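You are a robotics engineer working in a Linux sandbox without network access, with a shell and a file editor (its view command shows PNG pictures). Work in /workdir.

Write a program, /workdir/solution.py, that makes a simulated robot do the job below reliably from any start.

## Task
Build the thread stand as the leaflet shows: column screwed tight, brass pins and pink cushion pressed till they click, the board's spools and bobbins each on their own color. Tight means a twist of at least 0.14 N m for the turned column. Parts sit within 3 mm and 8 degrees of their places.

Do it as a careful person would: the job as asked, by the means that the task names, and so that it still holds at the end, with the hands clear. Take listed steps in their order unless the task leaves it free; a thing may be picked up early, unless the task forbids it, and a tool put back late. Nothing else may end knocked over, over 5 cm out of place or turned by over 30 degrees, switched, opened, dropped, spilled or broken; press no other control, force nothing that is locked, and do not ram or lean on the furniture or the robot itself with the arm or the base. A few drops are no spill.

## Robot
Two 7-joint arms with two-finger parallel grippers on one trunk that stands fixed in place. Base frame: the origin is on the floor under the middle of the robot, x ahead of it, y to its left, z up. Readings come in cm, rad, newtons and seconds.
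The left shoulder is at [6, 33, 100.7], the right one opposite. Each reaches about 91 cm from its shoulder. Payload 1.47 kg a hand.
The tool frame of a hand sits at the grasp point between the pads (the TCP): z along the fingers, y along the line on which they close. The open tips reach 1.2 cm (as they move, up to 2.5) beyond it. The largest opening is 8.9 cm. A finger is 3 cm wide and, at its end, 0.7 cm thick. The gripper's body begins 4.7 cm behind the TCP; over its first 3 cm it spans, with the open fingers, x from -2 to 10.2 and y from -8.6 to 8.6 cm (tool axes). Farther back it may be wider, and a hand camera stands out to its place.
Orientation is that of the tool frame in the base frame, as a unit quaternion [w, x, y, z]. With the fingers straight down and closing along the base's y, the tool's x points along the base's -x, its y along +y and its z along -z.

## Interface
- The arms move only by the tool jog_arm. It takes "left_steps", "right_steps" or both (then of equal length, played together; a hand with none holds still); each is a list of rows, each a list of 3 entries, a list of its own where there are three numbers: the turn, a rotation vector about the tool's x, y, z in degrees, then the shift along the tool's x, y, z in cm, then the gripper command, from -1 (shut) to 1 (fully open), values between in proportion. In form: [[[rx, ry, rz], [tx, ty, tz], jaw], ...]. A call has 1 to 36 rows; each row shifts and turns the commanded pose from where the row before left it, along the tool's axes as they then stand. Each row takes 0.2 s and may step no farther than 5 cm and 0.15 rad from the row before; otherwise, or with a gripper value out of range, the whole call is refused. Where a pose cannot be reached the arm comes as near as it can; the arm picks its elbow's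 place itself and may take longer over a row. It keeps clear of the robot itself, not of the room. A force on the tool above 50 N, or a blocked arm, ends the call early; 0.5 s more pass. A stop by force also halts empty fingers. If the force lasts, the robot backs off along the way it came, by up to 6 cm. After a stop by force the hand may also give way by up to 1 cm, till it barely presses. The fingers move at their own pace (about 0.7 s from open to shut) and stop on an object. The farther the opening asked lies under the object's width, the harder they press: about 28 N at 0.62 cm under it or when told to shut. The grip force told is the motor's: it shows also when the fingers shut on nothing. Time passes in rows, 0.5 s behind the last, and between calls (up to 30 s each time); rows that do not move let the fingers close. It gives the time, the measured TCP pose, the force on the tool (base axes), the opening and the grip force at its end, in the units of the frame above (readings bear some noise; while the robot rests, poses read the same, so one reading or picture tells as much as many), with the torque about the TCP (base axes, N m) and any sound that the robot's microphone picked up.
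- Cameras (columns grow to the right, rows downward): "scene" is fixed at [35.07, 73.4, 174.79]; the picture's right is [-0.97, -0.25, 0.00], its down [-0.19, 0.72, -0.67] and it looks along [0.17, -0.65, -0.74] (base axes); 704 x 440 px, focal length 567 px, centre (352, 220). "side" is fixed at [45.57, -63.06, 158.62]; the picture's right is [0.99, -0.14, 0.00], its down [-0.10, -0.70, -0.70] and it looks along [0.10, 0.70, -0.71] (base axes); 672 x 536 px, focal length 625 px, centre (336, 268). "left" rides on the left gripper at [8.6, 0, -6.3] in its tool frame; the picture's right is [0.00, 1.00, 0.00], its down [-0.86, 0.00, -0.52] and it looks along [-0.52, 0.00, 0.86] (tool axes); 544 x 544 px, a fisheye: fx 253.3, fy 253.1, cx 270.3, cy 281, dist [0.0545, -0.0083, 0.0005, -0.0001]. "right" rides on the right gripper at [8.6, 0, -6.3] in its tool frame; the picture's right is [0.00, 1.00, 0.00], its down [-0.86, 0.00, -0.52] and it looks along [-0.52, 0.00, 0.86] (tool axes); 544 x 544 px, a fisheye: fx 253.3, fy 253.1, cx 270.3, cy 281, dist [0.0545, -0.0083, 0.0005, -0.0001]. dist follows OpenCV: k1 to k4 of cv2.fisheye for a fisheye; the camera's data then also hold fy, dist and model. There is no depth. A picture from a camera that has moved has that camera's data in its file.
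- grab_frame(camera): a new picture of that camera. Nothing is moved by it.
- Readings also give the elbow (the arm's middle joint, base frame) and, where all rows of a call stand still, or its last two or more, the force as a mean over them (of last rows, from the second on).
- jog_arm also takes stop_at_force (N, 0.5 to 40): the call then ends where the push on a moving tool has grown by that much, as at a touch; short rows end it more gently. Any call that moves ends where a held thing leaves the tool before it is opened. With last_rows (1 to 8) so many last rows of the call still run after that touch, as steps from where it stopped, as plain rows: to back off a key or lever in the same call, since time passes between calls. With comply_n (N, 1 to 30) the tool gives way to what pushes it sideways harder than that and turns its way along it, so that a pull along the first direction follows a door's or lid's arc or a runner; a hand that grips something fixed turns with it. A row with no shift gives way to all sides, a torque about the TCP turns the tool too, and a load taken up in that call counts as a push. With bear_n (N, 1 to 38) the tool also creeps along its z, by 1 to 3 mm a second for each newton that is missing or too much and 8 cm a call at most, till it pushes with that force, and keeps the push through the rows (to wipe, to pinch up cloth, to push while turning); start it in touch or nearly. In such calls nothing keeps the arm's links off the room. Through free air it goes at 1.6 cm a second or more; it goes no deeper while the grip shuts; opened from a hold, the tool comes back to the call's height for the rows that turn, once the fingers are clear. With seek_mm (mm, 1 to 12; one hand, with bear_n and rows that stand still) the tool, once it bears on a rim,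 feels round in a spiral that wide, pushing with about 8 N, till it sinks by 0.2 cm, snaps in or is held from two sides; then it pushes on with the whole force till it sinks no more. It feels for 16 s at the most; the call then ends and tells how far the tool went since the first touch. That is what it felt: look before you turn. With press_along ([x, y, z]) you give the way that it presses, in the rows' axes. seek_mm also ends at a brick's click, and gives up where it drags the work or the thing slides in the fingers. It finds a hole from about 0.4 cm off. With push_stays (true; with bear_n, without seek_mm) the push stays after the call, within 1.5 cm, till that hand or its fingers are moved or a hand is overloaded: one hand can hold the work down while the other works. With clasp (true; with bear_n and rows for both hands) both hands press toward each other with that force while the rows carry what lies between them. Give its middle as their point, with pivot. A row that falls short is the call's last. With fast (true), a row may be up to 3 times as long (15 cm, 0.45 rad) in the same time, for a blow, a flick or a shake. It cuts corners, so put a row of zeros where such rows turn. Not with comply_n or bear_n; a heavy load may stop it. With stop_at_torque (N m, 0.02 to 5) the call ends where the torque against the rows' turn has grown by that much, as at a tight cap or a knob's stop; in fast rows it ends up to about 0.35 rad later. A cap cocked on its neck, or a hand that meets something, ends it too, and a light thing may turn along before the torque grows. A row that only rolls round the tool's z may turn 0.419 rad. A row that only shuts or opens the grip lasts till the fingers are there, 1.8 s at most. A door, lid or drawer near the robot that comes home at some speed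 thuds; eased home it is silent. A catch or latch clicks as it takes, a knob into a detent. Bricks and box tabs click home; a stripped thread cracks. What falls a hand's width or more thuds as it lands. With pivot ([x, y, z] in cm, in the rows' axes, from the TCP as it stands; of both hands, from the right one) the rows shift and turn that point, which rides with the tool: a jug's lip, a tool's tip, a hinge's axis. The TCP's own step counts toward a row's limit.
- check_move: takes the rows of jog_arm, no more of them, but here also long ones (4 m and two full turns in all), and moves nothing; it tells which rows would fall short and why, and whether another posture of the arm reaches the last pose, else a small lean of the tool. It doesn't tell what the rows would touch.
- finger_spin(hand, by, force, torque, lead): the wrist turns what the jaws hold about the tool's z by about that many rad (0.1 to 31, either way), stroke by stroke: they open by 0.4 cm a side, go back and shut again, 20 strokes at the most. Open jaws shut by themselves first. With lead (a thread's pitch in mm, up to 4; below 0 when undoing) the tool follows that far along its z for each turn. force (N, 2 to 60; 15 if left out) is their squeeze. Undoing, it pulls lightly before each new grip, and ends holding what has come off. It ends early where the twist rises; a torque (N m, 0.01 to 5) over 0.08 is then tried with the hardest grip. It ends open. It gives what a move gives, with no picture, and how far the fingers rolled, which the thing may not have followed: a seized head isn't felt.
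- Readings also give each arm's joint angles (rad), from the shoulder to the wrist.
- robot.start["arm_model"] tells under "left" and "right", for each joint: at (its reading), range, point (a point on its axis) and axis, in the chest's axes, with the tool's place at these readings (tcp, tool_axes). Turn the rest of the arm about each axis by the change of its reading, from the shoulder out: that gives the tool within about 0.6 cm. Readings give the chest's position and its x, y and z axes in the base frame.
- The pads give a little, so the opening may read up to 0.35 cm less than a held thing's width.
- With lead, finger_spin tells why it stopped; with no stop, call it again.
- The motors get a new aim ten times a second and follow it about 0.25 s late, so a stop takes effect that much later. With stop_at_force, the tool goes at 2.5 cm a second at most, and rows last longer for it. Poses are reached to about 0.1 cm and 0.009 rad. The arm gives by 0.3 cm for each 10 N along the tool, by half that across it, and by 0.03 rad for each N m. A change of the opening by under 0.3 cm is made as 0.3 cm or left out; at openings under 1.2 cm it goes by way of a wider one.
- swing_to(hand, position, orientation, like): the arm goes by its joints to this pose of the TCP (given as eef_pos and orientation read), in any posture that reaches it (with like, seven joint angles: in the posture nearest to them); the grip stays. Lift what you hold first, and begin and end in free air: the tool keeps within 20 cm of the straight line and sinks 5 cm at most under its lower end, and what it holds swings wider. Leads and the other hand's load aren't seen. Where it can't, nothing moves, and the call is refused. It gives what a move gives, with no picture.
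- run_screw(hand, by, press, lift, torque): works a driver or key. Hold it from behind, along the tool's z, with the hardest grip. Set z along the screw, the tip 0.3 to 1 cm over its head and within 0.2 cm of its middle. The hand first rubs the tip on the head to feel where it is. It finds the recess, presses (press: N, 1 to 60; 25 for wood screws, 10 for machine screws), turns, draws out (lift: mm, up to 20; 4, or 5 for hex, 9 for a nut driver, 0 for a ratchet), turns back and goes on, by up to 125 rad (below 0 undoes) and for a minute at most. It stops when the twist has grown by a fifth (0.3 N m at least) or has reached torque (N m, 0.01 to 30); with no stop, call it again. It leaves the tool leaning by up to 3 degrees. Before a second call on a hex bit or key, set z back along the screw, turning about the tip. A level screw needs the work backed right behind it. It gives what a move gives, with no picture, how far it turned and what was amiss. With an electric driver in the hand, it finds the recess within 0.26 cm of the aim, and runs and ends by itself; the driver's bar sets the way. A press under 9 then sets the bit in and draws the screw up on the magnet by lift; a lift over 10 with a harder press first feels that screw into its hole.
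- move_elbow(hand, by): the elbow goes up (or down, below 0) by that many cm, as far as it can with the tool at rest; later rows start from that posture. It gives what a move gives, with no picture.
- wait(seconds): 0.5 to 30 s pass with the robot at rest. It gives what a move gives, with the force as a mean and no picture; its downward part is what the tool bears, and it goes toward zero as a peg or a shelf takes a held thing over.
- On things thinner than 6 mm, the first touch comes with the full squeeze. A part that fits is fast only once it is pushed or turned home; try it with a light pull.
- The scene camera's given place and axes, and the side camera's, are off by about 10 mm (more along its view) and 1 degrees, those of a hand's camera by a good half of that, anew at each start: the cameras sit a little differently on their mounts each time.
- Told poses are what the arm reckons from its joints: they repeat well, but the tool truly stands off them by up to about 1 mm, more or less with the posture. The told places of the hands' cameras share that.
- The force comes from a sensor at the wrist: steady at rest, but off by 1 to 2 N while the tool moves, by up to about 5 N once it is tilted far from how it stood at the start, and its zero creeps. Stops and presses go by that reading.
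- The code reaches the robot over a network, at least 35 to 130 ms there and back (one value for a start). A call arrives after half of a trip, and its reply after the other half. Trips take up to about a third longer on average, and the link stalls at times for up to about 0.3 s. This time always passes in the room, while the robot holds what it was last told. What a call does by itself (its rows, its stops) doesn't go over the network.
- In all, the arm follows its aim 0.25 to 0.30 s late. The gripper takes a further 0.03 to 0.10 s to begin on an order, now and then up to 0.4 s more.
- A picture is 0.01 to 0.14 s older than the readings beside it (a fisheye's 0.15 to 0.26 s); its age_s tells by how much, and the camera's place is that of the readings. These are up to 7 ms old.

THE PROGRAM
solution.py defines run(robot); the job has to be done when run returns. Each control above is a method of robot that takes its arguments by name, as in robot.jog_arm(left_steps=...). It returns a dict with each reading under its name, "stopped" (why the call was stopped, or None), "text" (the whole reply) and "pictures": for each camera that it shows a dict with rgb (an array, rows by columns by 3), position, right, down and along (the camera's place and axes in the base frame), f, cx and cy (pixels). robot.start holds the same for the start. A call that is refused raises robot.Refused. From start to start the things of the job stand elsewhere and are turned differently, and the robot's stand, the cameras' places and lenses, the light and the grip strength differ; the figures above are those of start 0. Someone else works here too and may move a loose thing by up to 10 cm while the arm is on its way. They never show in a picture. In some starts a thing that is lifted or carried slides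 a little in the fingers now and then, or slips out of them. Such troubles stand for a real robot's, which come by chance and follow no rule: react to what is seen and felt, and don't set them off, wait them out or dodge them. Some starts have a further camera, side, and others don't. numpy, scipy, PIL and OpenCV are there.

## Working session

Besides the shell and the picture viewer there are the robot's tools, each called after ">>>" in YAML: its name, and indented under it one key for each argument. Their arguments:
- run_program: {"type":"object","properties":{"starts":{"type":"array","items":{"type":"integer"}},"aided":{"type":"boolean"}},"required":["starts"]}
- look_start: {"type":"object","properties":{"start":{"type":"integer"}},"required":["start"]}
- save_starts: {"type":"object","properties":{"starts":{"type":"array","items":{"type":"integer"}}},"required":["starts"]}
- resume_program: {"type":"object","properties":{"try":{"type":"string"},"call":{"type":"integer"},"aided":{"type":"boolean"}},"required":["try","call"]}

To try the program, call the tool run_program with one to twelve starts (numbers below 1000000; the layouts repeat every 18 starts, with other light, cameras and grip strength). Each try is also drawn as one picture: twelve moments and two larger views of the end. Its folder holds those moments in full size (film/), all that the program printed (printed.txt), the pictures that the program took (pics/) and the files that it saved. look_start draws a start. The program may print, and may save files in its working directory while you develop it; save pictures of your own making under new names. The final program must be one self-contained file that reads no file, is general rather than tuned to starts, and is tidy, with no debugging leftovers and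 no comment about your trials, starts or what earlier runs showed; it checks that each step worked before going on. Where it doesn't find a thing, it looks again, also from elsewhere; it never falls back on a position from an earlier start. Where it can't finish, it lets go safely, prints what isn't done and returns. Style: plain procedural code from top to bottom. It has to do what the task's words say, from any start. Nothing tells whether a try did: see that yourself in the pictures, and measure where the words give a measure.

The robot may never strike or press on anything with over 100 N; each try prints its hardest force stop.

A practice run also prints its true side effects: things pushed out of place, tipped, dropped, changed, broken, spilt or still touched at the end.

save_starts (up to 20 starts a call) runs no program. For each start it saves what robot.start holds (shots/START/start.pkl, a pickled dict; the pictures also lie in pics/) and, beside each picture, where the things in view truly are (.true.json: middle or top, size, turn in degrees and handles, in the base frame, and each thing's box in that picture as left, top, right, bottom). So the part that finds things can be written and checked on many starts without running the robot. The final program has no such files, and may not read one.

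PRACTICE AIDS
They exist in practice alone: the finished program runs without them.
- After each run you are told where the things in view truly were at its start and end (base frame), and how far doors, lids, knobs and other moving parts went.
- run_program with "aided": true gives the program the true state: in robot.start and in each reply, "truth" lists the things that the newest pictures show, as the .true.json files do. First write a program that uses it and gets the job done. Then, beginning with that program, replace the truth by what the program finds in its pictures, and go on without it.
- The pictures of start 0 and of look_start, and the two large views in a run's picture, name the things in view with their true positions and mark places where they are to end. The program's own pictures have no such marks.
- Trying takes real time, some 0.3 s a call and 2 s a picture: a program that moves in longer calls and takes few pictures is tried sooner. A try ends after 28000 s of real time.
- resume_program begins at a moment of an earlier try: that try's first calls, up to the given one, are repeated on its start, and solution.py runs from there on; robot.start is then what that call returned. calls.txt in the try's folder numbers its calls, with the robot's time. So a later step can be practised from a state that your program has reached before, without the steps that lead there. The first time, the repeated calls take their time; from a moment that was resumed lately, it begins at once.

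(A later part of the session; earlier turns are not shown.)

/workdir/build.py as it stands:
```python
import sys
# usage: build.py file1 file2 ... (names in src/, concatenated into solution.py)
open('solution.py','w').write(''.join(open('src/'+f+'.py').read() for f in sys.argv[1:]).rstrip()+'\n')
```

```bash
cd /workdir && cat src/e_survey.py src/f_steps.py
```

```text
# ---------------------------------------------------------------- looking round

def aimed_pose(job, hand, target, roll, lean, sideways, distance):
    """A tool pose whose camera looks at the target from this distance; the angles are in degrees."""
    heading = bearing(job, hand, target)
    sin, cos = np.sin(heading), np.cos(heading)
    tilt = np.radians(np.array([lean, sideways]) @ [[sin, -cos, 0], [cos, sin, 0]])
    frame = turn(tilt) @ turn((heading + np.radians(roll)) * UP) @ FINGERS_DOWN
    return target - frame @ (CAMERA + distance * unit((-0.3, 0, 0.95))), frame


def base_poses(job, hand):
    angles = ((100, 22, 0, 18), (0, 45, 0, 22), (-100, 22, 0, 18), (-40, 25, 25 * side_of(hand), 21))
    return [aimed_pose(job, hand, job["base"][:3], *row) for row in angles]


def close_poses(job, hand, target):
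    poses = []
    for roll, least in ((100, 22), (0, 30), (-100, 22)):
        choices = [aimed_pose(job, hand, target, roll, lean, 0, 15) for lean in range(least, 62, 8)]
        poses += [pose for pose in choices if reach_margin(job, hand, *pose) > 3][:1]
    return poses


def station_poses(job, hand, stations):
    """Tool poses for cameras at (x, y, z, lean) over the hand's side of the workplace."""
    poses = []
    for x, y, z, lean in stations:
        frame = turn([0, -np.radians(lean), 0]) @ FINGERS_DOWN
        poses.append((on_stand(job, (x, y * side_of(hand), z)) - frame @ CAMERA, frame))
    return poses


def board_poses(job, hand):
    return station_poses(job, hand, ((2, 9, 20, 19), (2, 21, 20, 19), (2, 33, 20, 19), (-11, 33, 19, 40),
                                     (-11, 17, 19, 40)))


def other_poses(job, hand):
    return station_poses(job, hand, ((-8, 3, 19, 15), (-6, 13, 17, 10), (-6, 26, 17, 10), (-9, 44, 20, 30),
                                     (4, 44, 20, 30), (9, 28, 19, 35)))


def views_from(job, hand, poses):
    """Pictures from these poses; each is drawn back as far as the things below it demand."""
    views = []
    if not give_way_to(job, hand):
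        return views
    for position, frame in poses:
        positions = position + np.arange(12)[:, None] * unit(UP - (0.5, 0, 0))
        room = hand_clearance(job, positions, np.tile(frame, (12, 1, 1)), 8.88)
        if travel(job, hand, positions[np.argmax(room > 2)], frame, 8.88):
            views.append(look(job, hand))
    return views


def overview(job, hand):
    """Looks down on the table from several places till the base shows; returns the view and the base."""
    for x, y in ((48, 8), (48, -2), (48, 20), (42, 8)):
        pose = np.array([x, y * side_of(hand), 110.0]), turn([0, -0.6, 0]) @ FINGERS_DOWN
        for view in views_from(job, hand, [pose]):
            base = find_base(job, view)
            if base is not None:
                return view, base
    return None, None


def tip_height(job, hand):
    position, frame = pose_of(job, hand)
    return (position + finger_balls(0)[:12, :3] @ frame.T)[:, 2].min()


def touch(job, hands, point, depth):
    """Lowers shut finger tips onto a point, to at most this depth under it.

    Returns the hand that now touches there and its force reading before the touch, or None.
    """
    leans = np.radians([(a, b, 0) for a in (-12, 0, 12) for b in (0, -12, -24)])
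    frames = (turn(leans)[:, None] @ turn(np.arange(12)[:, None] * np.pi / 6 * UP) @ FINGERS_DOWN).reshape(-1, 3, 3)
    positions = point - frames[:, :, 2] * tip_reach(0)
    room = np.minimum(hand_clearance(job, positions + 1.5 * UP, frames, 0), 1.0)
    scores = np.array([comfort(job, hand, positions, frames, 2.5) + room + 10 * frames[:, 2, 2] ** 2 for hand in hands])
    scores[0] += 0.5
    for best in np.argsort(-scores, axis=None)[:4]:
        side, i = np.unravel_index(best, scores.shape)
        hand = hands[side]
        if np.isfinite(scores[side, i]) and room[i] > 0.3 and give_way_to(job, hand):
            set_opening(job, hand, 0)
            if travel(job, hand, positions[i] + 1.5 * UP, frames[i]):
                settle_at(job, hand, positions[i] + 1.5 * UP, frames[i])
                unloaded = steady_force(job, hand)
                if shift(job, hand, -(1.5 + depth) * UP, step=0.1, stop_at_force=2.5):
                    return hand, unloaded
                shift(job, hand, (2.5 + depth) * UP)
                return None
    return None


def get_bearings(job, hand):
    """Finds the base and how the hand's camera sits; returns the views taken, or None.

    The first hand feels the base's height and sets the frame of the workplace; the second is
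    brought into line with it.
    """
    first = "base" not in job
    view, base = overview(job, hand)
    if view is None:
        return None
    if first:
        job["base"], job["stand"] = base, stand_at(base)
    views = [view] + views_from(job, hand, base_poses(job, hand))
    base, free = job["base"].copy(), [0, 1, 2, 3, 4, 5, 6, 7, 9]
    if first:
        job["mount"][hand], base, misfit = fit_to_dots(job, hand, views, base, free + [8])
        if misfit > 1:
            return None
        job["base"], job["stand"] = base.copy(), stand_at(base)
        if touch(job, [hand], on_base(job, (-4.0, 0, 0)), 0.8):
            base[2] = tip_height(job, hand)
            shift(job, hand, 2.5 * UP)
    job["mount"][hand], base, misfit = fit_to_dots(job, hand, views, base, free)
    if first:
        job["base"], job["stand"] = base, stand_at(base)
    else:
        job["offset"][hand] = base[:3] - job["base"][:3]
    return views[1:] if misfit < 1 else None


def forget(job, part):
    entry = job["parts"][part["id"]]
    if "foot" in entry:
        entry.update(was=entry.pop("foot"), seated=False)


def remember(job, part):
    job["parts"][part["id"]].update(foot=part["foot"], axis=part["axis"])


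def missing(job):
    return [part for part in job["parts"] if "foot" not in part]


def forget_moved(job, views, skip=None):
    """Forgets the loose parts that these views show to be gone; tells whether there were any."""
    gone = []
    for part in other_parts(job, skip):
        near = [view for view in views if not part["seated"] and well_in_view(job, view, part)]
        if near and seen_again(job, near, part, least=GONE) is None:
            gone.append(part)
    for part in gone:
        forget(job, part)
    return bool(gone)


def note_seated(job, part):
    job["parts"][part["id"]].update(foot=part["seat"]["foot"] + part["seat"]["proud"] * UP, axis=UP, seated=True)


def found_on_seat(job, views, part):
    """Notes a part as seated if a view from above shows it on the seat that it was taken to.

    Seen from the side, it might as well stand before its pin or behind it.
    """
    pose = placed(part, part["seat"]["foot"] + part["seat"]["proud"] * UP, UP)
    for view in views:
        seen = rated(job, [view], fit_to_edges(job, [view], pose, (4, 3, 2, 1.5), ((0.1, 0.1, 0.4), 0.03)))
        steep = angle_between(camera_of(job, view)[0] - pose["foot"], UP) < 58
        if steep and seen["match"] + min(seen["cover"], 0) > 0.25 and np.linalg.norm(seen["foot"] - pose["foot"]) < 0.5:
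            note_seated(job, part)
            return True
    return False


def beside_seat(job, views, part):
    """A bobbin as it rests on its spool, next to the pin that it was taken to, or None."""
    if part["kind"] != "bobbin" or "seat" not in part:
        return None
    near = [views[i] for i in views_of(job, views, part["seat"]["foot"], 4)]
    guesses = [placed(part, part["seat"]["foot"] + offset, UP) for offset in 1.3 * ring(16) if near]
    poses = [rated(job, near, fit_to_edges(job, near, pose, (3, 2, 1.5), ((0.2, 0.2, 0.1), 0.03))) for pose in guesses]
    return best_pose(poses, FOUND)


def look_closer(job, views, part):
    """Locates a part anew, with more views from near."""
    hand = min(HANDS, key=lambda hand: np.linalg.norm(middle_of(part) - job["shoulder"][hand]))
    views += views_from(job, hand, close_poses(job, hand, middle_of(part)))
    forget(job, part)
    found = locate(job, views, part) or beside_seat(job, views, part)
    if found is not None:
        remember(job, found)


def find_missing(job, views):
    """Locates the parts whose place isn't known; those that lean or show poorly get a closer look."""
    doubtful = []
    for part in missing(job) if views else ():
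        near = [views[i] for i in views_of(job, views, part["seat"]["foot"], 4)] if "seat" in part else []
        if near and found_on_seat(job, near, part):
            continue
        found = locate(job, views, part) or beside_seat(job, views, part)
        if found is not None:
            remember(job, found)
            odd = found["axis"][2] < 0.999 and found["kind"] != "column"
            if found["quality"] < SURE + (0.8 if odd else -0.3 * (found["kind"] == "pin")):
                doubtful.append(found)
    for part in doubtful:
        look_closer(job, views, part)


def search(job):
    """Looks for the parts whose place isn't known: first on the side where they were last, then from elsewhere."""
    left = np.mean([in_stand(job, part["was"])[1] for part in missing(job) if "was" in part] or [0]) > 0
    near, far = HANDS if left else HANDS[::-1]
    rounds = [[(near, board_poses)], [(near, base_poses), (far, base_poses), (far, board_poses)]]
    if any(part["searches"] for part in missing(job)):
        rounds = [rounds[0] + [(near, other_poses)] + rounds[1] + [(far, other_poses)]]
    for part in missing(job):
        part["searches"] += 1
    views = []
    for stations in rounds:
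        for hand, poses in stations:
            views += views_from(job, hand, poses(job, hand))
        forget_moved(job, views)
        find_missing(job, views)
        if not missing(job):
            break


def refit_base(job, hand):
    """Looks again at how the base lies in its jig."""
    views = views_from(job, hand, base_poses(job, hand)[:3])
    _, base, misfit = fit_to_dots(job, hand, views, job["base"], [6, 7, 9])
    if misfit < 1:
        job["base"] = base
    return views


# ---------------------------------------------------------------- taking and leaving

def held_part(job, hand):
    """The hand's load, placed in the room."""
    position, frame = pose_of(job, hand)
    load = job["load"][hand]
    return placed(load, position + frame @ load["foot"], frame @ load["axis"])


def take_as_load(job, hand, part, width):
    """Notes where a part sits in the hand; the pads have centred it between them."""
    position, frame = pose_of(job, hand)
    flat = np.array([1.0, 0.0, 1.0])
    in_hand = placed(part, (part["foot"] - position) @ frame * flat, part["axis"] @ frame * flat)
    job["load"][hand] = dict(in_hand, width=width)


def reach_around(job, hand, part, position, frame, opening):
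    """Brings the open fingers round a part, looking at it on the way; returns the part as seen, or None."""
    start = way_out(job, hand, position, frame, opening)
    if start is None or not give_way_to(job, hand) or not travel(job, hand, start, frame, opening):
        return None
    view = look(job, hand)
    seen = seen_again(job, [view], part)
    if seen is None:
        forget(job, part)
    if seen is None or forget_moved(job, [view], part):
        return None
    error = middle_of(seen) - middle_of(part)
    if np.linalg.norm(error) > 0.1:
        move_straight(job, hand, start + error, frame)
    if settle_at(job, hand, position + error, frame, step=0.4, stop_at_force=5):
        if np.linalg.norm(pose_of(job, hand)[0] - position - error) > 0.3:
            move_straight(job, hand, start + error, frame, step=0.8)
            forget(job, part)
            return None
        shift(job, hand, 0.12 * UP)
    if part["kind"] == "pin" and lies_flat(part):
        shift(job, hand, -0.4 * UP, step=0.08, stop_at_force=2.5)
    return seen


def pick(job, plan):
    """Takes a part as planned and lifts it clear."""
    hand, width = plan["hand"], plan["width"]
    seen = reach_around(job, hand, plan["part"], plan["position"], plan["frame"], plan["opening"])
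    if seen is None:
        return False
    set_opening(job, hand, 0)
    if abs(width_of(job, hand) - width) < 0.33:
        take_as_load(job, hand, seen, width)
        forget(job, seen)
    else:
        set_opening(job, hand, plan["opening"])
    withdraw(job, hand)
    forget(job, seen)
    return job["load"][hand] is not None


def let_go(job, hand):
    """Opens the fingers where they are and takes them away."""
    part = held_part(job, hand)
    job["load"][hand] = None
    set_opening(job, hand, width_of(job, hand) + RELEASE_PLAY + 0.1)
    remember(job, part)
    withdraw(job, hand)
    return part


def has_slid(job, hand):
    """Looks at how the load sits in the fingers, and notes it if that has changed across the line of sight.

    Poses that hide much of their own outline fit too easily, and don't count.
    """
    views, part, (position, frame) = [look(job, hand)], held_part(job, hand), pose_of(job, hand)
    evidence = [evidence_for(job, views[0], part)]
    kept = rated(job, views, fit_to_edges(job, views, part, (2, 1.5), ((0.08, 0.03, 0.08), 0.015), frame), evidence)
    tilts = (0, -0.25, 0.25) if part["kind"] == "column" else (0,)
    grip, fits = position + frame[:, 2], []
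    for x, z, tilt in itertools.product((-1.4, -0.7, 0, 0.7, 1.4), (0, 0.7, 1.4), tilts):
        spin = turn(tilt * frame[:, 1])
        guess = placed(part, grip + spin @ (part["foot"] - grip) + frame @ (x, 0, z), spin @ part["axis"])
        fits.append(fit_to_edges(job, views, guess, (5, 4, 3, 2, 1.5), ((0.4, 0.03, 0.4), (0.15, 0.01, 0.15)), frame))
    usual = np.median([fit["outline"] for fit in fits])
    best = best_pose([rated(job, views, fit, evidence) for fit in fits if fit["outline"] > 0.8 * usual],
                     max(kept["quality"] + 1, SURE))
    sight = unit(middle_of(part) - camera_of(job, views[0])[0])
    if best is None or np.linalg.norm(np.cross(best["foot"] - part["foot"], sight)) < 0.25:
        return False
    take_as_load(job, hand, best, job["load"][hand]["width"])
    return True


def hover(job, hand, goal, heights):
    """Carries the load to one of these heights over its goal; returns the tool pose that puts it there, or None."""
    for height in heights:
        for position, frame in leaving_poses(job, hand, goal, height)[:4]:
            arrived = travel(job, hand, position + height * UP, frame)
            if job["load"][hand] is None:
                return None
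            if arrived:
                return position, frame
    return None


def set_down(job, hand, goals):
    """Puts the load on the board at the first of these poses that can be reached."""
    for goal in goals:
        pose = job["load"][hand] and hover(job, hand, goal, (1.5 + SAG, 2.0))
        if pose is not None:
            shift(job, hand, (pose[0][2] - pose_of(job, hand)[0][2] - 0.7) * UP, step=0.2, stop_at_force=2.5)
        if job["load"][hand] is None:
            return
< truncated lines 354-408 >
...pose_of(job, hand)[0][2]]
    longer = tap(job, hand, start, frame, level, 1.6)[2] - level
    load = job["load"][hand]
    if load is None or longer < -1.6:
        return None
    load["foot"] = load["foot"] - longer * load["axis"]
    return home + longer * UP


def feel_in(job, hand, home, frame, seat):
    """Taps round the seat, each time where the hole most likely is, till the load sinks in.

    home is where the tool should be with the load on its seat. The load's place is less sure along
    the pads than across them. It is lifted well clear between taps till their heights agree, and
    farther still if it never sinks, since it may then hang lower in the fingers than was thought.
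    """
    steps = np.arange(-1, 1.01, 0.025)
    grid = np.stack(np.meshgrid(steps, steps, indexing="ij"), axis=-1)
    across, along = grid @ frame[:2, 1], grid @ np.cross(frame[:, 1], UP)[:2]
    belief = sum(share / (a * b) * np.exp(-0.5 * ((along / a) ** 2 + (across / b) ** 2))
                 for share, a, b in ((0.65, 0.1, 0.1), (0.27, 0.35, 0.12), (0.08, 0.3, 0.25)))
    touches, clear = [seat["entry"]], pose_of(job, hand)[0][2] - home[2]
    for _ in range(45):
        level = sorted(touches)[-2:][0]
        agree = len(touches) > 3 and np.ptp(touches[1:]) < 0.4
        start = max(max(touches) + 0.3, 0 if agree else clear)
        chance = ndimage.gaussian_filter(belief, 0.7 * seat["play"] / 0.025)
        aim = grid[np.unravel_index(chance.argmax(), chance.shape)]
        end = tap(job, hand, home + (*aim, start), frame, home[2] + level, seat["sink"]) - home
        if job["load"][hand] is None or end[2] < level - seat["sink"]:
            return job["load"][hand] is not None
        touches.append(end[2])
        for spot, share in ((end[:2], 0.9), (aim, 0.3)):
            belief *= 1 - share / (1 + np.exp((np.linalg.norm(grid - spot, axis=-1) - seat["play"]) / 0.02))
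    shift(job, hand, (max(touches) - touches[-1] + 2) * UP)
    if job["load"][hand] is not None:
        job["load"][hand]["foot"] -= (max(touches) - seat["entry"]) * job["load"][hand]["axis"]
    return False


def slide_down(job, hand, height, unloaded):
    """Lowers a load that is on its peg till the tool is at this height or the load rests; returns what is left."""
    for _ in range(3):
        ease(job, hand, unloaded)
        before = pose_of(job, hand)[0][2]
        if before - height < 0.1 or job["load"][hand] is None:
            break
        if not shift(job, hand, (height - before) * UP, step=0.25, stop_at_force=4):
            break
        if pose_of(job, hand)[0][2] - height < 0.45:
            break
    return pose_of(job, hand)[0][2] - height


def press(job, hand, force, way, unloaded):
    """Presses straight down, harder step by step, till it clicks or this force or way is reached."""
    start = pose_of(job, hand)[0]
    for _ in range(16):
        push, gone = force_on(job, hand) - unloaded, start - pose_of(job, hand)[0]
        if "snap" in job["heard"] or push[2] > force or gone[2] > way:
            break
        aside = (0.02 * push + 0.5 * gone) * (1, 1, 0)
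        if shift(job, hand, aside - np.clip(0.05 * (force - push[2]), 0.12, 0.35) * UP, step=0.15, rest=3):
            break
    for _ in range(8):
        push = force_on(job, hand) - unloaded
        if push[2] < 3:
            break
        shift(job, hand, push * (0.014, 0.014, 0.035), rest=3)


def line_up(job, hand, seat):
    """Carries the load over its seat; returns the tool pose that has it on the seat and the gap to leave, or None.

    A pin mirrors its surroundings, so its hold is not judged by eye.
    """
    for looks_left in (2, 1, 0):
        for gap in seat["gaps"]:
            goal = placed(job["load"][hand], seat["foot"] + gap * UP, UP)
            pose = hover(job, hand, goal, seat["entry"] - gap + np.array([1.2 + SAG, 0.9]))
            if pose is not None or job["load"][hand] is None:
                break
        if pose is None:
            return None
        if goal["kind"] == "pin" or not looks_left or not has_slid(job, hand):
            return None if job["load"][hand] is None else (pose[0] - gap * UP, pose[1], gap)


def is_upside_down(job, hand, home):
    """Whether a pin that was taken up lying has gone all the way in without a click, as its round end does."""
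    load = job["load"][hand]
    crosswise = load["kind"] == "pin" and abs(load["axis"][2]) < 0.8
    return crosswise and "snap" not in job["heard"] and pose_of(job, hand)[0][2] < home[2] + 0.2


def seat_part(job, hand, seat):
    """Brings the load onto its seat, lets it go there and looks whether it stays."""
    for other in job["parts"]:
        if not other["seated"]:
            other.pop("seat", None)
    part = job["parts"][job["load"][hand]["id"]]
    part["seat"] = seat
    lined_up = line_up(job, hand, seat)
    if lined_up is None:
        return
    home, frame, gap = lined_up
    unloaded, job["heard"] = force_on(job, hand), ""
    if part["kind"] == "pin":
        home = feel_length(job, hand, home, frame, seat)
    if home is None or not feel_in(job, hand, home, frame, seat):
        return
    if part["kind"] in PUSH_FITS:
        ease(job, hand, unloaded)
        press(job, hand, 15 if part["kind"] == "pin" else 22, pose_of(job, hand)[0][2] - home[2] + 0.6, unloaded)
        part["clicked"] = "snap" in job["heard"]
    else:
        slide_down(job, hand, home[2] + (gap if gap > seat["proud"] else gap - 0.3), unloaded)
    ease(job, hand, unloaded)
    if job["load"][hand] is None:
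        return
    if is_upside_down(job, hand, home):
        job["load"][hand], part["foot_known"] = reversed_part(job["load"][hand]), True
        return
    let_go(job, hand)
    if part["clicked"]:
        note_seated(job, part)
    elif not found_on_seat(job, [look(job, hand)], part):
        if not found_on_seat(job, views_from(job, hand, base_poses(job, hand)[:3]), part):
            forget(job, part)


def stroke_plans(job, column):
    """Ways to turn the standing column stroke by stroke: hand, first tool pose and the stroke's angle."""
    band = KINDS["column"]["bands"][0]
    feet, axes, firmness = holds_for("column", band)
    steep = axes[:, 2] < -0.95
    positions, frames = poses_around(column, feet[steep], axes[steep])
    scores = rate_poses(job, column, positions, frames, band[2], band[2] + 1.3, 4.5)
    scores = scores + (firmness[steep] - np.abs(feet[steep, 0] + 6 * axes[steep, 0]))[:, None]
    plans = []
    for count in (12, 8, 5, 3):
        worst = np.min([np.roll(scores, i, axis=2) for i in range(count + 1)], axis=0) + 0.15 * count
        for flat in np.argsort(-worst, axis=None)[:3]:
            side, hold, first = np.unravel_index(flat, worst.shape)
            if np.isfinite(worst[side, hold, first]):
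                plans.append((worst[side, hold, first], HANDS[side], positions[hold, first], frames[hold, first],
                              count * np.pi / 12))
    return [plan[1:] for plan in sorted(plans, key=lambda plan: -plan[0])]


def turn_about(job, hand, centre, pose, start, end, step, **options):
    """Turns the tool clockwise round an upright axis, from one angle past a pose to another."""
    angles = np.linspace(start, end, 1 + int(np.ceil(abs(end - start) / step)))[1:]
    spins = turn(-angles[:, None] * UP)
    positions = centre + spins @ (pose[0] - centre) - 0.1 * angles[:, None] / (2 * np.pi) * UP
    return jog(job, hand, rows_through(job, hand, positions, spins @ pose[1]), **options)


def twist_on(job, hand, centre):
    """The torque on the tool round an upright axis, in N m."""
    arm = (pose_of(job, hand)[0] - centre) / 100
    return job["reading"][hand + "_wrist_torque"][2] + np.cross(arm, job["reading"][hand + "_force"])[2]


def twist_home(job, hand, centre, idle):
    """Turns on by small steps till the twist, read at rest, is high enough; returns that twist."""
    for _ in range(10):
        turn_about(job, hand, centre, pose_of(job, hand), 0, 0.03, 0.015)
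        jog(job, hand, still_rows(job, hand, 2))
        twist = twist_on(job, hand, centre) - idle
        if twist >= TIGHT:
            break
    return twist


def screw_tight(job, column):
    """Turns the column down its thread till it is tight."""
    width = KINDS["column"]["bands"][0][2]
    for hand, position, frame, stroke in stroke_plans(job, column)[:4]:
        seen = reach_around(job, hand, column, position, frame, width + 1.3)
        if seen is not None or not column["seated"]:
            break
    else:
        return False
    if seen is None:
        return False
    centre, pose = middle_of(seen), pose_of(job, hand)
    unloaded, idle = steady_force(job, hand), twist_on(job, hand, centre)
    turned, twist, stopped = 0, 0, None
    while turned < 10 * np.pi and twist < TIGHT:
        set_opening(job, hand, 0 if stopped else width - 0.3)
        if abs(width_of(job, hand) - width) > 0.33:
            break
        step = ease(job, hand, unloaded)
        centre, pose = centre + step, (pose[0] + step, pose[1])
        if stopped:
            twist, stopped = twist_home(job, hand, centre, idle), None
        else:
            stopped = turn_about(job, hand, centre, pose, 0, stroke, 0.12, stop_at_torque=0.15)
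        from_halfway = pose_of(job, hand)[1] @ pose[1].T @ turn(stroke / 2 * UP)
        angle = stroke / 2 - Rotation.from_matrix(from_halfway).as_rotvec()[2]
        turned += max(angle, 0.5)
        set_opening(job, hand, width + 1.3)
        turn_about(job, hand, centre, pose, angle, 0, 0.14)
    set_opening(job, hand, width + 1.3)
    withdraw(job, hand)
    refit_base(job, hand)
    print(f"The column is screwed in with {twist:.2f} N m.")
    return twist >= TIGHT


def click_home(job, part):
    """Presses on a seated push fit with the finger tips till it clicks, or is felt to be all the way down."""
    top = part["seat"]["foot"] + length_of(part["kind"]) * UP
    hands = sorted(HANDS, key=lambda hand: np.linalg.norm(pose_of(job, hand)[0] - top))
    job["heard"] = ""
    touching = touch(job, hands, top + 2 * part["seat"]["proud"] * UP, 1.5)
    if touching is None:
        return False
    hand, unloaded = touching
    press(job, hand, 37, 2.5, unloaded)
    down = tip_height(job, hand) < top[2] + 0.25
    shift(job, hand, 2.5 * UP)
    return "snap" in job["heard"] or down


# ---------------------------------------------------------------- the steps

def seat_of(job, part):
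    """Where a part is to end; the pins fill the holes from the back."""
    colour = part.get("colour")
    if part["kind"] == "pin":
        colour = COLOURS[::-1][sum(p["kind"] == "pin" and p["done"] for p in job["parts"])]
    seat = SEATS[part["kind"]]
    place = (*HOLES.get(colour, (0, 0)), seat["height"])
    return dict(seat, place=place, foot=on_base(job, place))


def next_plan(job, kind):
    """The plan for the part of this kind that should go next: of those that can go straight, the hardest."""
    loose = [part for part in other_parts(job) if part["kind"] == kind and not part["seated"]]
    plans = list(filter(None, (best_of(plans_for(job, part, seat_of(job, part))) for part in loose)))
    straight = [plan for plan in plans if plan["seat"] and plan["score"] > GOOD_PLAN and kind != "pin"]
    return min(straight, key=lambda plan: plan["score"], default=best_of(plans))


def move_next(job, kind):
    """Takes a part of this kind to its seat, or to a place that allows a better grip."""
    unknown = len(missing(job))
    for _ in range(6):
        plan = next_plan(job, kind)
        if plan is None:
            break
        hand, part = plan["hand"], job["parts"][plan["part"]["id"]]
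        if pick(job, plan):
            part.update(searches=0, failed=())
            seat_part(job, hand, plan["seat"]) if plan["seat"] else set_down(job, hand, [plan["goal"]])
            put_aside(job, hand)
            return
        part["failed"] += (plan["frame"],)
        if len(missing(job)) > unknown:
            return
    for part in other_parts(job):
        if part["kind"] == kind and not part["seated"]:
            forget(job, part)


def finish_part(job, part):
    """Screws or presses home a seated part, if it needs that."""
    if part["kind"] == "column":
        part["done"] = screw_tight(job, part)
    else:
        part["done"] = part["kind"] not in PUSH_FITS or part["clicked"] or click_home(job, part)
    if part["done"]:
        part["foot"] = on_base(job, part["seat"]["place"])
    else:
        forget(job, part)


def do_step(job, kind):
    """Fits all parts of a kind; tells whether that worked."""
    parts = [part for part in job["parts"] if part["kind"] == kind]
    for count in range(1, len(parts) + 1):
        for _ in range(9):
            at_hand = sum("foot" in part for part in parts) >= count
            if not at_hand or any(part["searches"] < 2 for part in missing(job)):
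                search(job)
            if sum(part["seated"] for part in parts) < count:
                move_next(job, kind)
            for part in parts:
                if part["seated"] and not part["done"]:
                    finish_part(job, part)
            if sum(part["done"] for part in parts) >= count:
                break
            if any(part["searches"] > 5 for part in parts):
                return False
        else:
            return False
    return True


def new_job(robot):
    start = robot.start
    kinds = [("cushion", ()), ("spool", COLOURS), ("bobbin", COLOURS), ("column", ()), ("collar", ())]
    kinds += 4 * [("pin", ())]
    parts = [dict(kind=kind, seated=False, clicked=False, done=False, searches=0, failed=(), **extra)
             for kind, colours in kinds for extra in [dict(colour=colour) for colour in colours] or [{}]]
    shoulder = {hand: np.add(start["arm_model"][hand]["point"][0], start["chest position"]) for hand in HANDS}
    return dict(robot=robot, reading=start, heard="", parts=[dict(part, id=i) for i, part in enumerate(parts)],
                shoulder=shoulder, jaw=dict.fromkeys(HANDS, 1.0), load=dict.fromkeys(HANDS),
                mount={hand: np.zeros(6) for hand in HANDS}, offset={hand: np.zeros(3) for hand in HANDS})


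def build(job):
    views = []
    for hand in HANDS:
        near = get_bearings(job, hand) or get_bearings(job, hand)
        if near is None:
            return
        views += near + views_from(job, hand, board_poses(job, hand))
    find_missing(job, views)
    for kind in SEATS:
        if not do_step(job, kind):
            return


def run(robot):
    job = new_job(robot)
    try:
        build(job)
    except robot.Refused as refusal:
        print("The robot refused a move:", refusal)
    for hand in HANDS:
        with contextlib.suppress(robot.Refused):
            put_aside(job, hand)
            park(job, hand)
    left = [name_of(part) for part in job["parts"] if not part["done"]]
    print("Not done: " + ", ".join(left) + "." if left else "The thread stand is built.")
```

```bash
cd /workdir && python build.py a_head b_hand c_look c_parts d_plan e_survey f_steps && python undefined.py && cp solution.py final2_candidate.py && cat lg.py && ls runs | tail -20 && wc -l runs/030_start4/log.txt runs/030_start9/log.txt runs/030_start8/log.txt; sed -n 108,175p src/f_steps.py
```

```text
# compact log view: lg.py RUN [from] [to]   (call numbers)
import sys,glob,re
run=sys.argv[1]; a=int(sys.argv[2]) if len(sys.argv)>2 else 0; b=int(sys.argv[3]) if len(sys.argv)>3 else 99999
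taps=[]; hov=0; last=''
for l in open(glob.glob('/workdir/runs/%s/log.txt'%run)[0]):
    m=re.match(r'\s*(\d+)\s+([\d.]+)\s+(.*)',l)
    if not m: print(l.rstrip()[:150]); continue
    n,t,s=int(m[1]),m[2],re.sub(r'\s+',' ',m[3]).replace('[ ','[')
    if not a<=n<=b: continue
    if s.startswith('tap aim'): taps.append(re.search(r'end (\[.*?\])',s)[1]); continue
    if s.startswith('< feel_in'): print(n,'taps',len(taps),taps[-1:] and taps[-1],s[9:]); taps=[]; continue
    if s.startswith('< hover'): hov+=1; continue
    if hov: print('  hover None x',hov); hov=0
    if re.match(r'> (has_slid|feel_in|slide_down|let_go|seat_part|press|twist_home|touch)|< (has_slid|let_go|press|pick = True|seat_part = True|refit|do_step|next_plan.*plan\()|lean |\. (twist_home|slide_down|touch)',s) and 'left the' not in s: continue
    if s.startswith('. press') and 'snap' not in s and 'left the' not in s: continue
    if s.startswith('< locate') and n<90 and 'None' not in s: continue
    print(n,s[:150])
026_start109
026_start110
026_start111
027_start112
027_start113
027_start114
027_start115
027_start116
027_start117
028_start114
029_start1
029_start2
029_start3
029_start7
030_start0
030_start13
030_start4
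030_start5
030_start8
030_start9
  345 runs/030_start4/log.txt
  238 runs/030_start9/log.txt
  346 runs/030_start8/log.txt
  929 total
def set_down(job, hand, goals):
    """Puts the load on the board at the first of these poses that can be reached."""
    for goal in goals:
        pose = job["load"][hand] and hover(job, hand, goal, (1.5 + SAG, 2.0))
        if pose is not None:
            shift(job, hand, (pose[0][2] - pose_of(job, hand)[0][2] - 0.7) * UP, step=0.2, stop_at_force=2.5)
        if job["load"][hand] is None:
            return
        if pose is not None:
            part = placed(let_go(job, hand), goal["foot"], goal["axis"])
            seen = seen_again(job, [look(job, hand)], part, (0.4, 0.4, 0.04))
            forget(job, part) if seen is None else remember(job, seen)
            return


def put_aside(job, hand):
    """Frees the hand of its load, on a free spot of the board if it can, else right under it."""
    if job["load"][hand] is not None:
        part = held_part(job, hand)
        withdraw(job, hand)
        set_down(job, hand, resting_places(job, part, [UP]) + resting_places(job, part, resting_axes(part["kind"])))
    if job["load"][hand] is not None:
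        shift(job, hand, -20 * UP, step=0.3, stop_at_force=2.5)
    if job["load"][hand] is not None:
        forget(job, let_go(job, hand))


# ---------------------------------------------------------------- fitting

def ease(job, hand, unloaded):
    """Gives way to what pushes the tool sideways; returns the step taken."""
    push = (steady_force(job, hand) - unloaded) * (1, 1, 0)
    step = unit(push) * min(0.014 * np.linalg.norm(push), 0.2) * (np.linalg.norm(push) > 2.5)
    if step.any():
        shift(job, hand, step)
    return step


def tap(job, hand, start, frame, level, sink):
    """Lowers the load from a point till it touches or has sunk this far under a level; returns where the tool ends.

    A load that stops a little under the level has only grazed the edge of its hole, and is lowered on.
    """
    position = pose_of(job, hand)[0]
    points = np.array([np.r_[position[:2], max(position[2], start[2])], start, start])
    if jog(job, hand, rows_through(job, hand, points, [frame] * 3)):
        return pose_of(job, hand)[0]
    height, before = start[2], level
    while True:
        shift(job, hand, (level - sink - 0.25 - height) * UP, step=0.15, stop_at_force=2.5)
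        height = pose_of(job, hand)[0][2]
        if job["load"][hand] is None or not level - sink <= height < before - 0.06:
            return pose_of(job, hand)[0]
        before = height


def feel_length(job, hand, home, frame, seat):
    """Touches the base with a pin, beside its hole, to learn how far it stands out of the fingers.

    Returns the corrected tool position for the pin on its seat, or None.
    """
    level = home[2] + seat["entry"]
    start = np.r_[home[:2] + (0.9, 0), pose_of(job, hand)[0][2]]
    longer = tap(job, hand, start, frame, level, 1.6)[2] - level
    load = job["load"][hand]
    if load is None or longer < -1.6:
        return None
    load["foot"] = load["foot"] - longer * load["axis"]
```

```bash
cd /workdir && cat src/a_head.py src/d_plan.py
```

```text
"""Builds the thread stand in the leaflet's order: column, pins, spools, bobbins, collar, cushion.

Lengths are in cm. A part is a body of revolution, placed by the middle of its foot and by its
axis from foot to top. The dict "job" carries the robot, its last reading and all that was seen.
"""
import contextlib
import functools
import itertools

import cv2
import numpy as np
from scipy import ndimage
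from scipy.optimize import least_squares
from scipy.spatial.transform import Rotation

HANDS = ("left", "right")
COLOURS = ("yellow", "red", "green", "blue")
UP = np.array([0.0, 0.0, 1.0])
FINGERS_DOWN = np.diag([1.0, -1.0, -1.0])

# hull: cylinders (radius, from, to) that enclose the part; bands: the stretches that the pads may
# hold, as (from, to, width, least length of contact); two_way: both ends look much alike.
KINDS = {
    "column": dict(hull=[(1.48, 0, 1.9), (1.29, 0, 8.55), (0.38, 8.5, 10.2)], two_way=False,
                   bands=[(3.95, 8.5, 2.55, 2.0), (0.0, 1.6, 2.92, 1.3), (8.55, 10.2, 0.74, 1.2)]),
    "pin": dict(hull=[(0.25, 0, 7.6)], two_way=True, bands=[(3.2, 7.6, 0.5, 1.8)]),
    "spool": dict(hull=[(1.6, 0, 4.0)], two_way=True, bands=[(0.0, 4.0, 3.15, 1.4)]),
    "bobbin": dict(hull=[(1.0, 0, 1.2)], two_way=True, bands=[(0.0, 1.2, 2.0, 0.7)]),
    "collar": dict(hull=[(2.8, 0, 1.6)], two_way=False, bands=[(0.3, 1.6, 5.55, 0.7)]),
    "cushion": dict(hull=[(1.8, 0, 4.1), (2.35, 0.6, 3.8)], two_way=False, bands=[(1.2, 3.2, 4.65, 1.2)]),
}

# What a part looks like, from the middle of its foot to the middle of its top: radius, height and
# the paint of the stretch that begins there ("own" is the colour of a spool or bobbin).
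PROFILES = {
    "column": [(0, 0, "dark"), (0.3, 0, "wood"), (1.42, 0, "wood"), (1.47, 1.58, "wood"), (0.99, 2.2, "wood"),
               (0.91, 3.0, "wood"), (1.27, 3.92, "wood"), (1.26, 6.82, "wood"), (1.0, 7.44, "wood"),
               (1.25, 8.02, "wood"), (1.23, 8.5, "wood"), (0.4, 8.55, "wood"), (0.35, 10.2, "wood"), (0, 10.2, "")],
    "pin": [(0, 0, "brass"), (0.25, 0, "brass"), (0.25, 7.6, "brass"), (0, 7.6, "")],
    "spool": [(0, 0, "dark"), (0.28, 0, ""), (0.63, 0, "own"), (1.19, 0, ""), (1.47, 0, ""), (1.6, 0.15, ""),
              (1.56, 0.45, ""), (1.48, 0.48, "own"), (1.48, 3.52, ""), (1.56, 3.55, ""), (1.6, 3.85, ""), (1.47, 4, ""),
              (1.19, 4, "own"), (0.63, 4, ""), (0.28, 4, "dark"), (0, 4, "")],
    "bobbin": [(0, 0, "dark"), (0.24, 0, "own"), (1.01, 0.06, "own"), (1.01, 1.14, "own"), (0.24, 1.2, "dark"),
               (0, 1.2, "")],
    "collar": [(0, 0, "dark"), (0.4, 0, "wood"), (2.44, 0, "wood"), (2.74, 0.28, "wood"), (2.79, 1.25, "wood"),
               (2.56, 1.5, "wood"), (2.5, 0.56, "wood"), (0.4, 0.52, "dark"), (0, 0.52, "")],
    "cushion": [(0, 0, "dark"), (0.4, 0, "wood"), (1.76, 0, "wood"), (1.8, 0.5, "pink"), (2.13, 0.8, "pink"),
                (2.32, 1.7, "pink"), (2.33, 2.85, "pink"), (2.07, 3.56, "pink"), (1.3, 3.92, "pink"),
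                (0.5, 4.08, "white"), (0, 4.1, "")],
}

# The workplace in the frame of the base's top face: boxes as (from, to) along x, y and z.
BOARD = ((-10.0, 12.0), (-33.0, 33.0), (-4.0, -2.0))
TABLE = ((-14.0, 60.0), (-90.0, 90.0), (-9.0, -2.9))
PLATE = ((-6.6, 6.6), (-6.6, 6.6), (-4.0, 0.0))
RACK = ((-7.0, -4.6), (-29.0, -10.4), (-4.0, -0.4))
FIXTURES = (
    BOARD, TABLE, PLATE, RACK,
    ((-7.8, 7.8), (-3.1, 3.1), (-4.0, -1.0)),      # jig
    ((-3.1, 3.1), (-7.8, 7.8), (-4.0, -1.0)),
    ((-0.3, 0.3), (-0.3, 0.3), (-4.0, 1.3)),       # the column's stud
    ((10.2, 12.0), (-20.3, 20.3), (-4.0, -0.7)),   # the leaflet's ledge
    ((27.0, 60.0), (-90.0, 90.0), (-4.0, 40.0)),   # the machines at the back
)
LEAFLET = dict(foot=np.array([11.0, 0.0, -2.0]), lean=np.radians(27), half_width=20.9, length=33.0)
WOOL_CONE = dict(foot=np.array([23.0, -27.0, -2.9]), radius=4.8, height=15.5)
HOLES = dict(yellow=(-4.1, -4.1), red=(-4.1, 4.1), green=(4.1, -4.1), blue=(4.1, 4.1))
DOT_RADIUS = 2.14

# Where each kind ends, in the leaflet's order. height: of its foot over the base; entry: how much
# higher it meets its hole or peg; sink: how far below that it is surely in; play: how far off the
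# middle it still goes in; proud: how much too high it stands till it is screwed or pressed home;
# gaps: how far above its place it may be let go.
SEATS = {
    "column": dict(height=0.0, entry=1.3, sink=0.55, play=0.1, proud=0.3, gaps=(0.3,)),
    "pin": dict(height=-1.2, entry=1.2, sink=0.25, play=0.08, proud=0.4, gaps=(0,)),
    "spool": dict(height=0.0, entry=6.4, sink=1.0, play=0.25, proud=0, gaps=(0, 0.8, 1.6)),
    "bobbin": dict(height=4.0, entry=2.4, sink=0.8, play=0.18, proud=0, gaps=(0, 0.6, 1.1)),
    "collar": dict(height=8.5, entry=1.7, sink=0.7, play=0.1, proud=0, gaps=(0, 0.5)),
    "cushion": dict(height=9.0, entry=1.25, sink=0.55, play=0.1, proud=0.1, gaps=(0,)),
}
PUSH_FITS = ("pin", "cushion")
TIGHT = 0.2   # N m; a margin over the 0.14 asked for
CAMERA = np.array([8.6, 0.0, -6.3])
PLAIN_POSTURE = [-0.46, -0.47, 0.0, 2.04, 0.0, 1.57, 0.0]
RELEASE_PLAY = 0.8
SAG = 1.3     # room under a carried part, beyond the usual, in case it slides in the fingers
GOOD_PLAN, FAIR_PLAN, POOR_GRIP = 3.8, 2.6, 1.5
SURE, FOUND, STILL_THERE, GONE = 2.2, 1.4, 1.1, 0.7   # marks on the scale of a pose's "quality"

# Paints as ranges (hue from, hue to, least saturation), once a picture is balanced on the board's grey.
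BOARD_GREY = (0.485, 0.5, 0.515)
PAINTS = dict(yellow=[(37, 64, 0.5), (42, 64, 0.25)], red=[(-10, 7, 0.27)], green=[(100, 155, 0.2)],
              blue=[(213, 243, 0.24)], pink=[(-40, -10, 0.25)], wood=[(6, 26, 0.3), (4, 22, 0.15)],
              brass=[(25, 48, 0.48), (31, 48, 0.25)])


# ---------------------------------------------------------------- geometry

def unit(v):
    v = np.asarray(v, float)
    return v / np.maximum(np.linalg.norm(v, axis=-1, keepdims=True), 1e-9)


def turn(rotvec):
    return Rotation.from_rotvec(rotvec).as_matrix()


def angle_between(a, b):
    return np.degrees(np.arccos(np.clip(np.sum(unit(a) * unit(b), axis=-1), -1, 1)))


def ring(count):
    angles = np.arange(count) * 2 * np.pi / count
    return np.c_[np.cos(angles), np.sin(angles), 0 * angles]


def frame_along(axis, beside=(0.0, 1.0, 0.0)):
    """Frames whose z is the axis and whose y lies as near to `beside` as it can."""
    z = unit(axis)
    x = np.cross(beside, z)
    x = unit(np.where(np.linalg.norm(x, axis=-1, keepdims=True) < 0.05, np.cross(UP, z), x))
    return np.stack([x, np.cross(z, x), z], axis=-1)


def length_of(kind):
    return max(top for _, _, top in KINDS[kind]["hull"])


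def radius_of(kind):
    return max(radius for radius, _, _ in KINDS[kind]["hull"])


def middle_of(part):
    return part["foot"] + part["axis"] * length_of(part["kind"]) / 2


def name_of(part):
    return (part.get("colour", "") + " " + part["kind"]).strip()


def lies_flat(part):
    return abs(part["axis"][2]) < 0.3


def placed(part, foot, axis):
    return dict(part, foot=np.asarray(foot, float), axis=unit(axis))


def reversed_part(part):
    return placed(part, part["foot"] + part["axis"] * length_of(part["kind"]), -part["axis"])


def on_stand(job, point):
    """A point of the workplace's frame, in the robot's frame."""
    return job["stand"]["origin"] + np.asarray(point, float) @ job["stand"]["axes"].T


def on_base(job, point):
    """The same for the base itself, which has some play in its jig."""
    return job["base"][:3] + np.asarray(point, float) @ turn(job["base"][3] * UP).T


def in_stand(job, point):
    return (point - job["stand"]["origin"]) @ job["stand"]["axes"]


def corner_distance(*excesses):
    """Signed distance from a shape, given how far a point lies beyond each pair of its faces."""
    outside = np.sqrt(sum(np.maximum(e, 0) ** 2 for e in excesses))
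    return outside + np.minimum(np.maximum.reduce(excesses), 0)


def box_distance(points, box):
    return corner_distance(*[np.abs(points[..., i] - (a + b) / 2) - (b - a) / 2
                             for i, (a, b) in enumerate(box)])


def hull_distance(points, foot, axis, hull):
    offset = points - foot.astype(points.dtype)
    along = offset @ axis.astype(points.dtype)
    across = np.sqrt(np.maximum(np.einsum("...i,...i", offset, offset) - along ** 2, 0))
    return np.minimum.reduce([corner_distance(across - r, np.abs(along - (a + b) / 2) - (b - a) / 2)
                              for r, a, b in hull])


def part_distance(points, part):
    return hull_distance(points, part["foot"], part["axis"], KINDS[part["kind"]]["hull"])


def fixture_distance(job, points):
    if "stand" not in job:
        return points[..., 2] - job["shoulder"]["left"][2]
    local = in_stand(job, points).astype(np.float32)
    found = [box_distance(local, box) for box in FIXTURES]
    found.append(hull_distance(local, WOOL_CONE["foot"], UP, [(WOOL_CONE["radius"], 0, WOOL_CONE["height"])]))
    x, y, z = np.moveaxis(local - LEAFLET["foot"].astype(np.float32), -1, 0)
    sin, cos = float(np.sin(LEAFLET["lean"])), float(np.cos(LEAFLET["lean"]))
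    found.append(corner_distance(z * sin - x * cos, np.abs(y) - LEAFLET["half_width"],
                                 x * sin + z * cos - LEAFLET["length"]))
    return np.minimum.reduce(found)


def scene_distance(job, points, parts):
    """Distance of points from the fixtures and from these parts."""
    points = np.asarray(points, np.float32)
    flat = points.reshape(-1, 3)
    distance = fixture_distance(job, flat)
    for part in parts:
        reach = np.hypot(length_of(part["kind"]) / 2, radius_of(part["kind"])) + 7
        offset = flat - middle_of(part).astype(np.float32)
        near = np.einsum("ij,ij->i", offset, offset) < reach ** 2
        distance[near] = np.minimum(distance[near], part_distance(flat[near], part))
    return distance.reshape(points.shape[:-1])


def other_parts(job, part=None):
    """The parts whose place is known, without this one."""
    return [p for p in job["parts"] if "foot" in p and (part is None or p["id"] != part["id"])]



# ---------------------------------------------------------------- choosing grips

@functools.cache
def holds_for(kind, band, cramped=False):
    """The ways to hold a part by a band: its foot and axis in the tool frame, and how firm each is.

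    A hold is set by the slant of the fingers against the axis, by the height of their lowest
    corner over the foot, and by how far their farthest corner goes past the axis. For a cramped
    place the holds are those with the finger tips alone.
    """
    low, high, width, least = band
    heights = 0.22 + np.arange(-30, 40) * np.clip((high - low) / 7, 0.16, 0.5)
    pasts = (0.22, 0.35, 0.5) if cramped else (0.2, 0.45, 0.75, 1.05, 1.3, 1.5, 1.9, 2.4)
    slant, height, past = (g.ravel() for g in np.meshgrid(np.radians(np.arange(-165, 181, 15)), heights, pasts))
    sin, cos, tip = np.sin(slant), np.cos(slant), tip_reach(width)
    axes = np.c_[sin, 0 * sin, -cos]
    across = np.c_[cos, 0 * sin, sin] * np.where(sin < -1e-6, -1, 1)[:, None]
    feet = tip * UP - (height + 1.5 * np.abs(sin))[:, None] * axes - (past - 1.5 * np.abs(cos))[:, None] * across
    line = feet[:, None] + np.linspace(low, high, 41)[:, None] * axes[:, None]
    inside = np.minimum(tip - line[..., 2], 1.5 - np.abs(line[..., 0]))
    touching = (inside > 0.1) & (line[..., 2] > tip - 3.7)
    contact = touching.mean(axis=1) * (high - low)
    inside = (inside * touching).sum(axis=1) / np.maximum(touching.sum(axis=1), 1)
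    aside = np.abs((line[..., 0] * touching).sum(axis=1)) / np.maximum(touching.sum(axis=1), 1)
    good = (contact >= 0.2) & (inside >= 0.12) if cramped else (contact >= least) & (inside >= min(0.38, width * 0.27))
    pad = np.array([(x, width / 2, tip - z) for x in np.linspace(-1.5, 1.5, 5) for z in np.linspace(0, 5, 8)])
    for wider in [cylinder for cylinder in KINDS[kind]["hull"] if cylinder[0] > width / 2 + 0.1]:
        for i in np.flatnonzero(good):
            offset = pad - feet[i]
            along = offset @ axes[i]
            beside = np.linalg.norm(offset - along[:, None] * axes[i], axis=1) > wider[0] + 0.05
            good[i] = (beside | (along < wider[1] - 0.15) | (along > wider[2] + 0.15)).all()
    firmness = np.minimum(contact / least, 1.5) + 0.9 * np.minimum(inside, 0.9) - 0.3 * aside
    return feet[good], axes[good], firmness[good] - 0.8 * (band != KINDS[kind]["bands"][0])


def poses_around(part, feet, axes, count=24):
    """For each hold, the tool poses round the part's axis at which the held part stands as `part` does."""
    beside = np.cross(UP, part["axis"]) if abs(part["axis"][2]) < 0.99 else (0, 1, 0)
    around = frame_along(part["axis"], unit(beside)) @ turn(np.arange(count)[:, None] * 2 * np.pi / count * UP)
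    frames = around[None] @ frame_along(axes).transpose(0, 2, 1)[:, None]
    return part["foot"] - np.einsum("hkij,hj->hki", frames, feet), frames


def rate_poses(job, part, positions, frames, width, opening, rise, wanted=True):
    """Scores, for each hand, of tool poses that take or leave the part; -inf where they collide.

    A lying pin can only be taken from straight above, with the tips on the board, and the hand
    then has to be level to stand it up.
    """
    shape = positions.shape[:-1]
    positions, frames = positions.reshape(-1, 3), frames.reshape(-1, 3, 3)
    thin = part["kind"] == "pin"
    wanted = np.broadcast_to(wanted, (2,) + shape).reshape(2, -1) & (frames[:, 2, 2] < (0.1 if thin else -0.31))
    scores = np.full(wanted.shape, -np.inf)
    for hand, row, chosen in zip(HANDS, scores, wanted):
        if chosen.any():
            row[chosen] = comfort(job, hand, positions[chosen], frames[chosen], rise)
    alive = np.flatnonzero(np.isfinite(scores).any(axis=0))
    others = other_parts(job, part)
    room = np.full(len(positions), -np.inf)
    room[alive] = np.minimum(wrist_clearance(job, positions[alive], frames[alive]), 1.0)
    shut, wide = finger_balls(width), finger_balls(opening)
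    tips = np.concatenate([shut[:12], wide[:12]])
    gap = -0.05 if thin and lies_flat(part) else 0.1
    checks = ((tips, [], gap, 2.0), (wide, others, gap, 1.0), (body_balls(opening), others + [part], 0.3, 1.0))
    for balls, parts, least, weight in checks:
        alive = alive[room[alive] > 0]
        clear = ball_clearance(job, positions[alive], frames[alive], balls, parts)
        room[alive] = np.minimum(room[alive], weight * (clear - least))
    scores = np.where(room > 0, scores + 1.5 * np.sqrt(np.maximum(room, 0)), -np.inf)
    return scores.reshape((2,) + shape)


def grip_options(job, part, play, cramped=False):
    """All ways to take the part as it lies, with each hand's scores by hold and by turn.

    Grips like those that have failed on this part score less.
    """
    options = []
    either = KINDS[part["kind"]]["two_way"] and abs(part["axis"][2]) < 0.6 and not part.get("foot_known")
    for version, band in itertools.product([part, reversed_part(part)][:1 + either], KINDS[part["kind"]]["bands"]):
        feet, axes, firmness = holds_for(part["kind"], band, cramped)
        positions, frames = poses_around(version, feet, axes, 72 if cramped else 24)
        scores = rate_poses(job, version, positions, frames, band[2], band[2] + play, 3.5)
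        scores += firmness[:, None] + 0.6 * (play - 1.3)
        for failed in part["failed"]:
            scores -= 0.8 * (np.abs(np.einsum("hkij,ij->hkj", frames, failed)).min(axis=2) > 0.98)
        options.append(dict(part=version, feet=feet, axes=axes, positions=positions, frames=frames,
                            scores=scores, width=band[2], opening=band[2] + play))
    return options


def plans_to(job, options, goal, rise):
    """For each option, the best plan that takes the part with one grip to the goal."""
    plans = []
    for option in options:
        usable = np.isfinite(option["scores"]).any(axis=2)
        holds = np.flatnonzero(usable.any(axis=0))
        if not len(holds):
            continue
        positions, frames = poses_around(goal, option["feet"][holds], option["axes"][holds])
        ends = rate_poses(job, goal, positions, frames, option["width"], option["width"] + RELEASE_PLAY, rise,
                          usable[:, holds, None])
        totals = option["scores"][:, holds] + ends.max(axis=2, keepdims=True)
        side, index, around = np.unravel_index(totals.argmax(), totals.shape)
        if np.isfinite(totals.max()):
            plans.append(dict(score=totals.max(), hand=HANDS[side], part=option["part"], goal=goal, seat=None,
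                              position=option["positions"][holds[index], around],
                              frame=option["frames"][holds[index], around],
                              width=option["width"], opening=option["opening"]))
    return plans


def leaving_poses(job, hand, goal, rise):
    """Tool poses that put the hand's load at the goal, the best first."""
    load = job["load"][hand]
    positions, frames = poses_around(goal, load["foot"][None], load["axis"][None], 48)
    side = HANDS.index(hand)
    scores = rate_poses(job, goal, positions, frames, load["width"], load["width"] + RELEASE_PLAY, rise,
                        np.arange(2)[:, None, None] == side)[side, 0]
    roll = coordinates(job, hand, positions[0], frames[0])[:, 5] - present(job, hand)[5]
    scores = scores - 0.1 * np.abs(roll)
    return [(positions[0, i], frames[0, i]) for i in np.argsort(-scores) if np.isfinite(scores[i])]


def resting_axes(kind):
    """The ways in which a part may be put on the board, the steadiest first."""
    lying = [np.array([-np.cos(angle), np.sin(angle), 0]) for angle in np.radians((0, 45, -45, 90, -90))]
    return dict(column=lying, pin=[-axis for axis in lying]).get(kind, [UP] + lying)


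def resting_places(job, part, axes):
    """Poses on the free board where the part may wait for another grip, the handiest first."""
    kind, others, near = part["kind"], other_parts(job, part), middle_of(part)
    x, y = np.meshgrid(np.arange(-6, 7, 1.5), np.arange(-30, 30.1, 1.5))
    spots = on_stand(job, np.stack([x, y, 0 * x - 1], axis=-1).reshape(-1, 3))
    found = []
    for rank, axis in enumerate(axes):
        middles = at_rest(job, part, spots, np.tile(axis, (len(spots), 1)))
        rims = part_balls(dict(kind=kind, axis=axis, foot=-length_of(kind) / 2 * axis))[:, :3]
        local = in_stand(job, middles[:, None] + rims)
        room = np.minimum.reduce([box_distance(local, box) for box in FIXTURES[2:]]
                                 + [part_distance(middles[:, None] + rims, other) for other in others]).min(axis=1)
        inland = (local[..., 0].min(axis=1) > BOARD[0][0] + 0.5) & (np.abs(local[..., 1]).max(axis=1) < BOARD[1][1] - 1)
        cost = 0.1 * np.linalg.norm(middles - near, axis=1) - np.minimum(room, 3.5)
        cost = np.where(inland & (room > 1), cost, np.inf)
        for _ in range(2):
            best = cost.argmin()
            if np.isfinite(cost[best]):
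                found.append((cost[best] + 0.3 * rank, placed(part, middles[best] - axis * length_of(kind) / 2, axis)))
            cost[np.linalg.norm(middles - middles[best], axis=1) < 8] = np.inf
    return [pose for _, pose in sorted(found, key=lambda entry: entry[0])]


def best_of(plans):
    return max(plans, key=lambda plan: plan["score"], default=None)


def best_score(plans):
    return max((plan["score"] for plan in plans), default=-np.inf)


def direct_plans(job, part, options, seat):
    """Plans that bring the part to its seat, or to where it can slide the rest of the way down its pin."""
    plans = []
    for gap in seat["gaps"]:
        found = plans_to(job, options, placed(part, seat["foot"] + gap * UP, UP), max(seat["entry"] + 1, 4) - gap)
        plans += [dict(plan, score=plan["score"] - 0.6 * gap, seat=seat) for plan in found]
        if best_score(plans) > GOOD_PLAN:
            break
    return plans


def plans_for(job, part, seat):
    """Plans for the part's next move: to its seat, or else to a place that allows a better grip."""
    plans, choices = [], []
    for play in (1.3, 0.75):
        choices.append(grip_options(job, part, play))
        plans += direct_plans(job, part, choices[-1], seat)
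        if best_score(plans) > GOOD_PLAN:
            return plans
    if max(option["scores"].max() for options in choices for option in options) < POOR_GRIP:
        choices.append(grip_options(job, part, 0.65, cramped=True))
    for rest in resting_places(job, part, resting_axes(part["kind"])):
        if best_score(plans) > FAIR_PLAN:
            break
        first = best_of(plans_to(job, sum(choices, []), rest, 2.0))
        if first is not None:
            second = max(best_score(direct_plans(job, rest, grip_options(job, dict(rest, failed=()), 1.3), seat)), 0)
            plans.append(dict(first, score=min(first["score"], second) + 0.05 * max(first["score"], second) - 0.7))
    return plans
```

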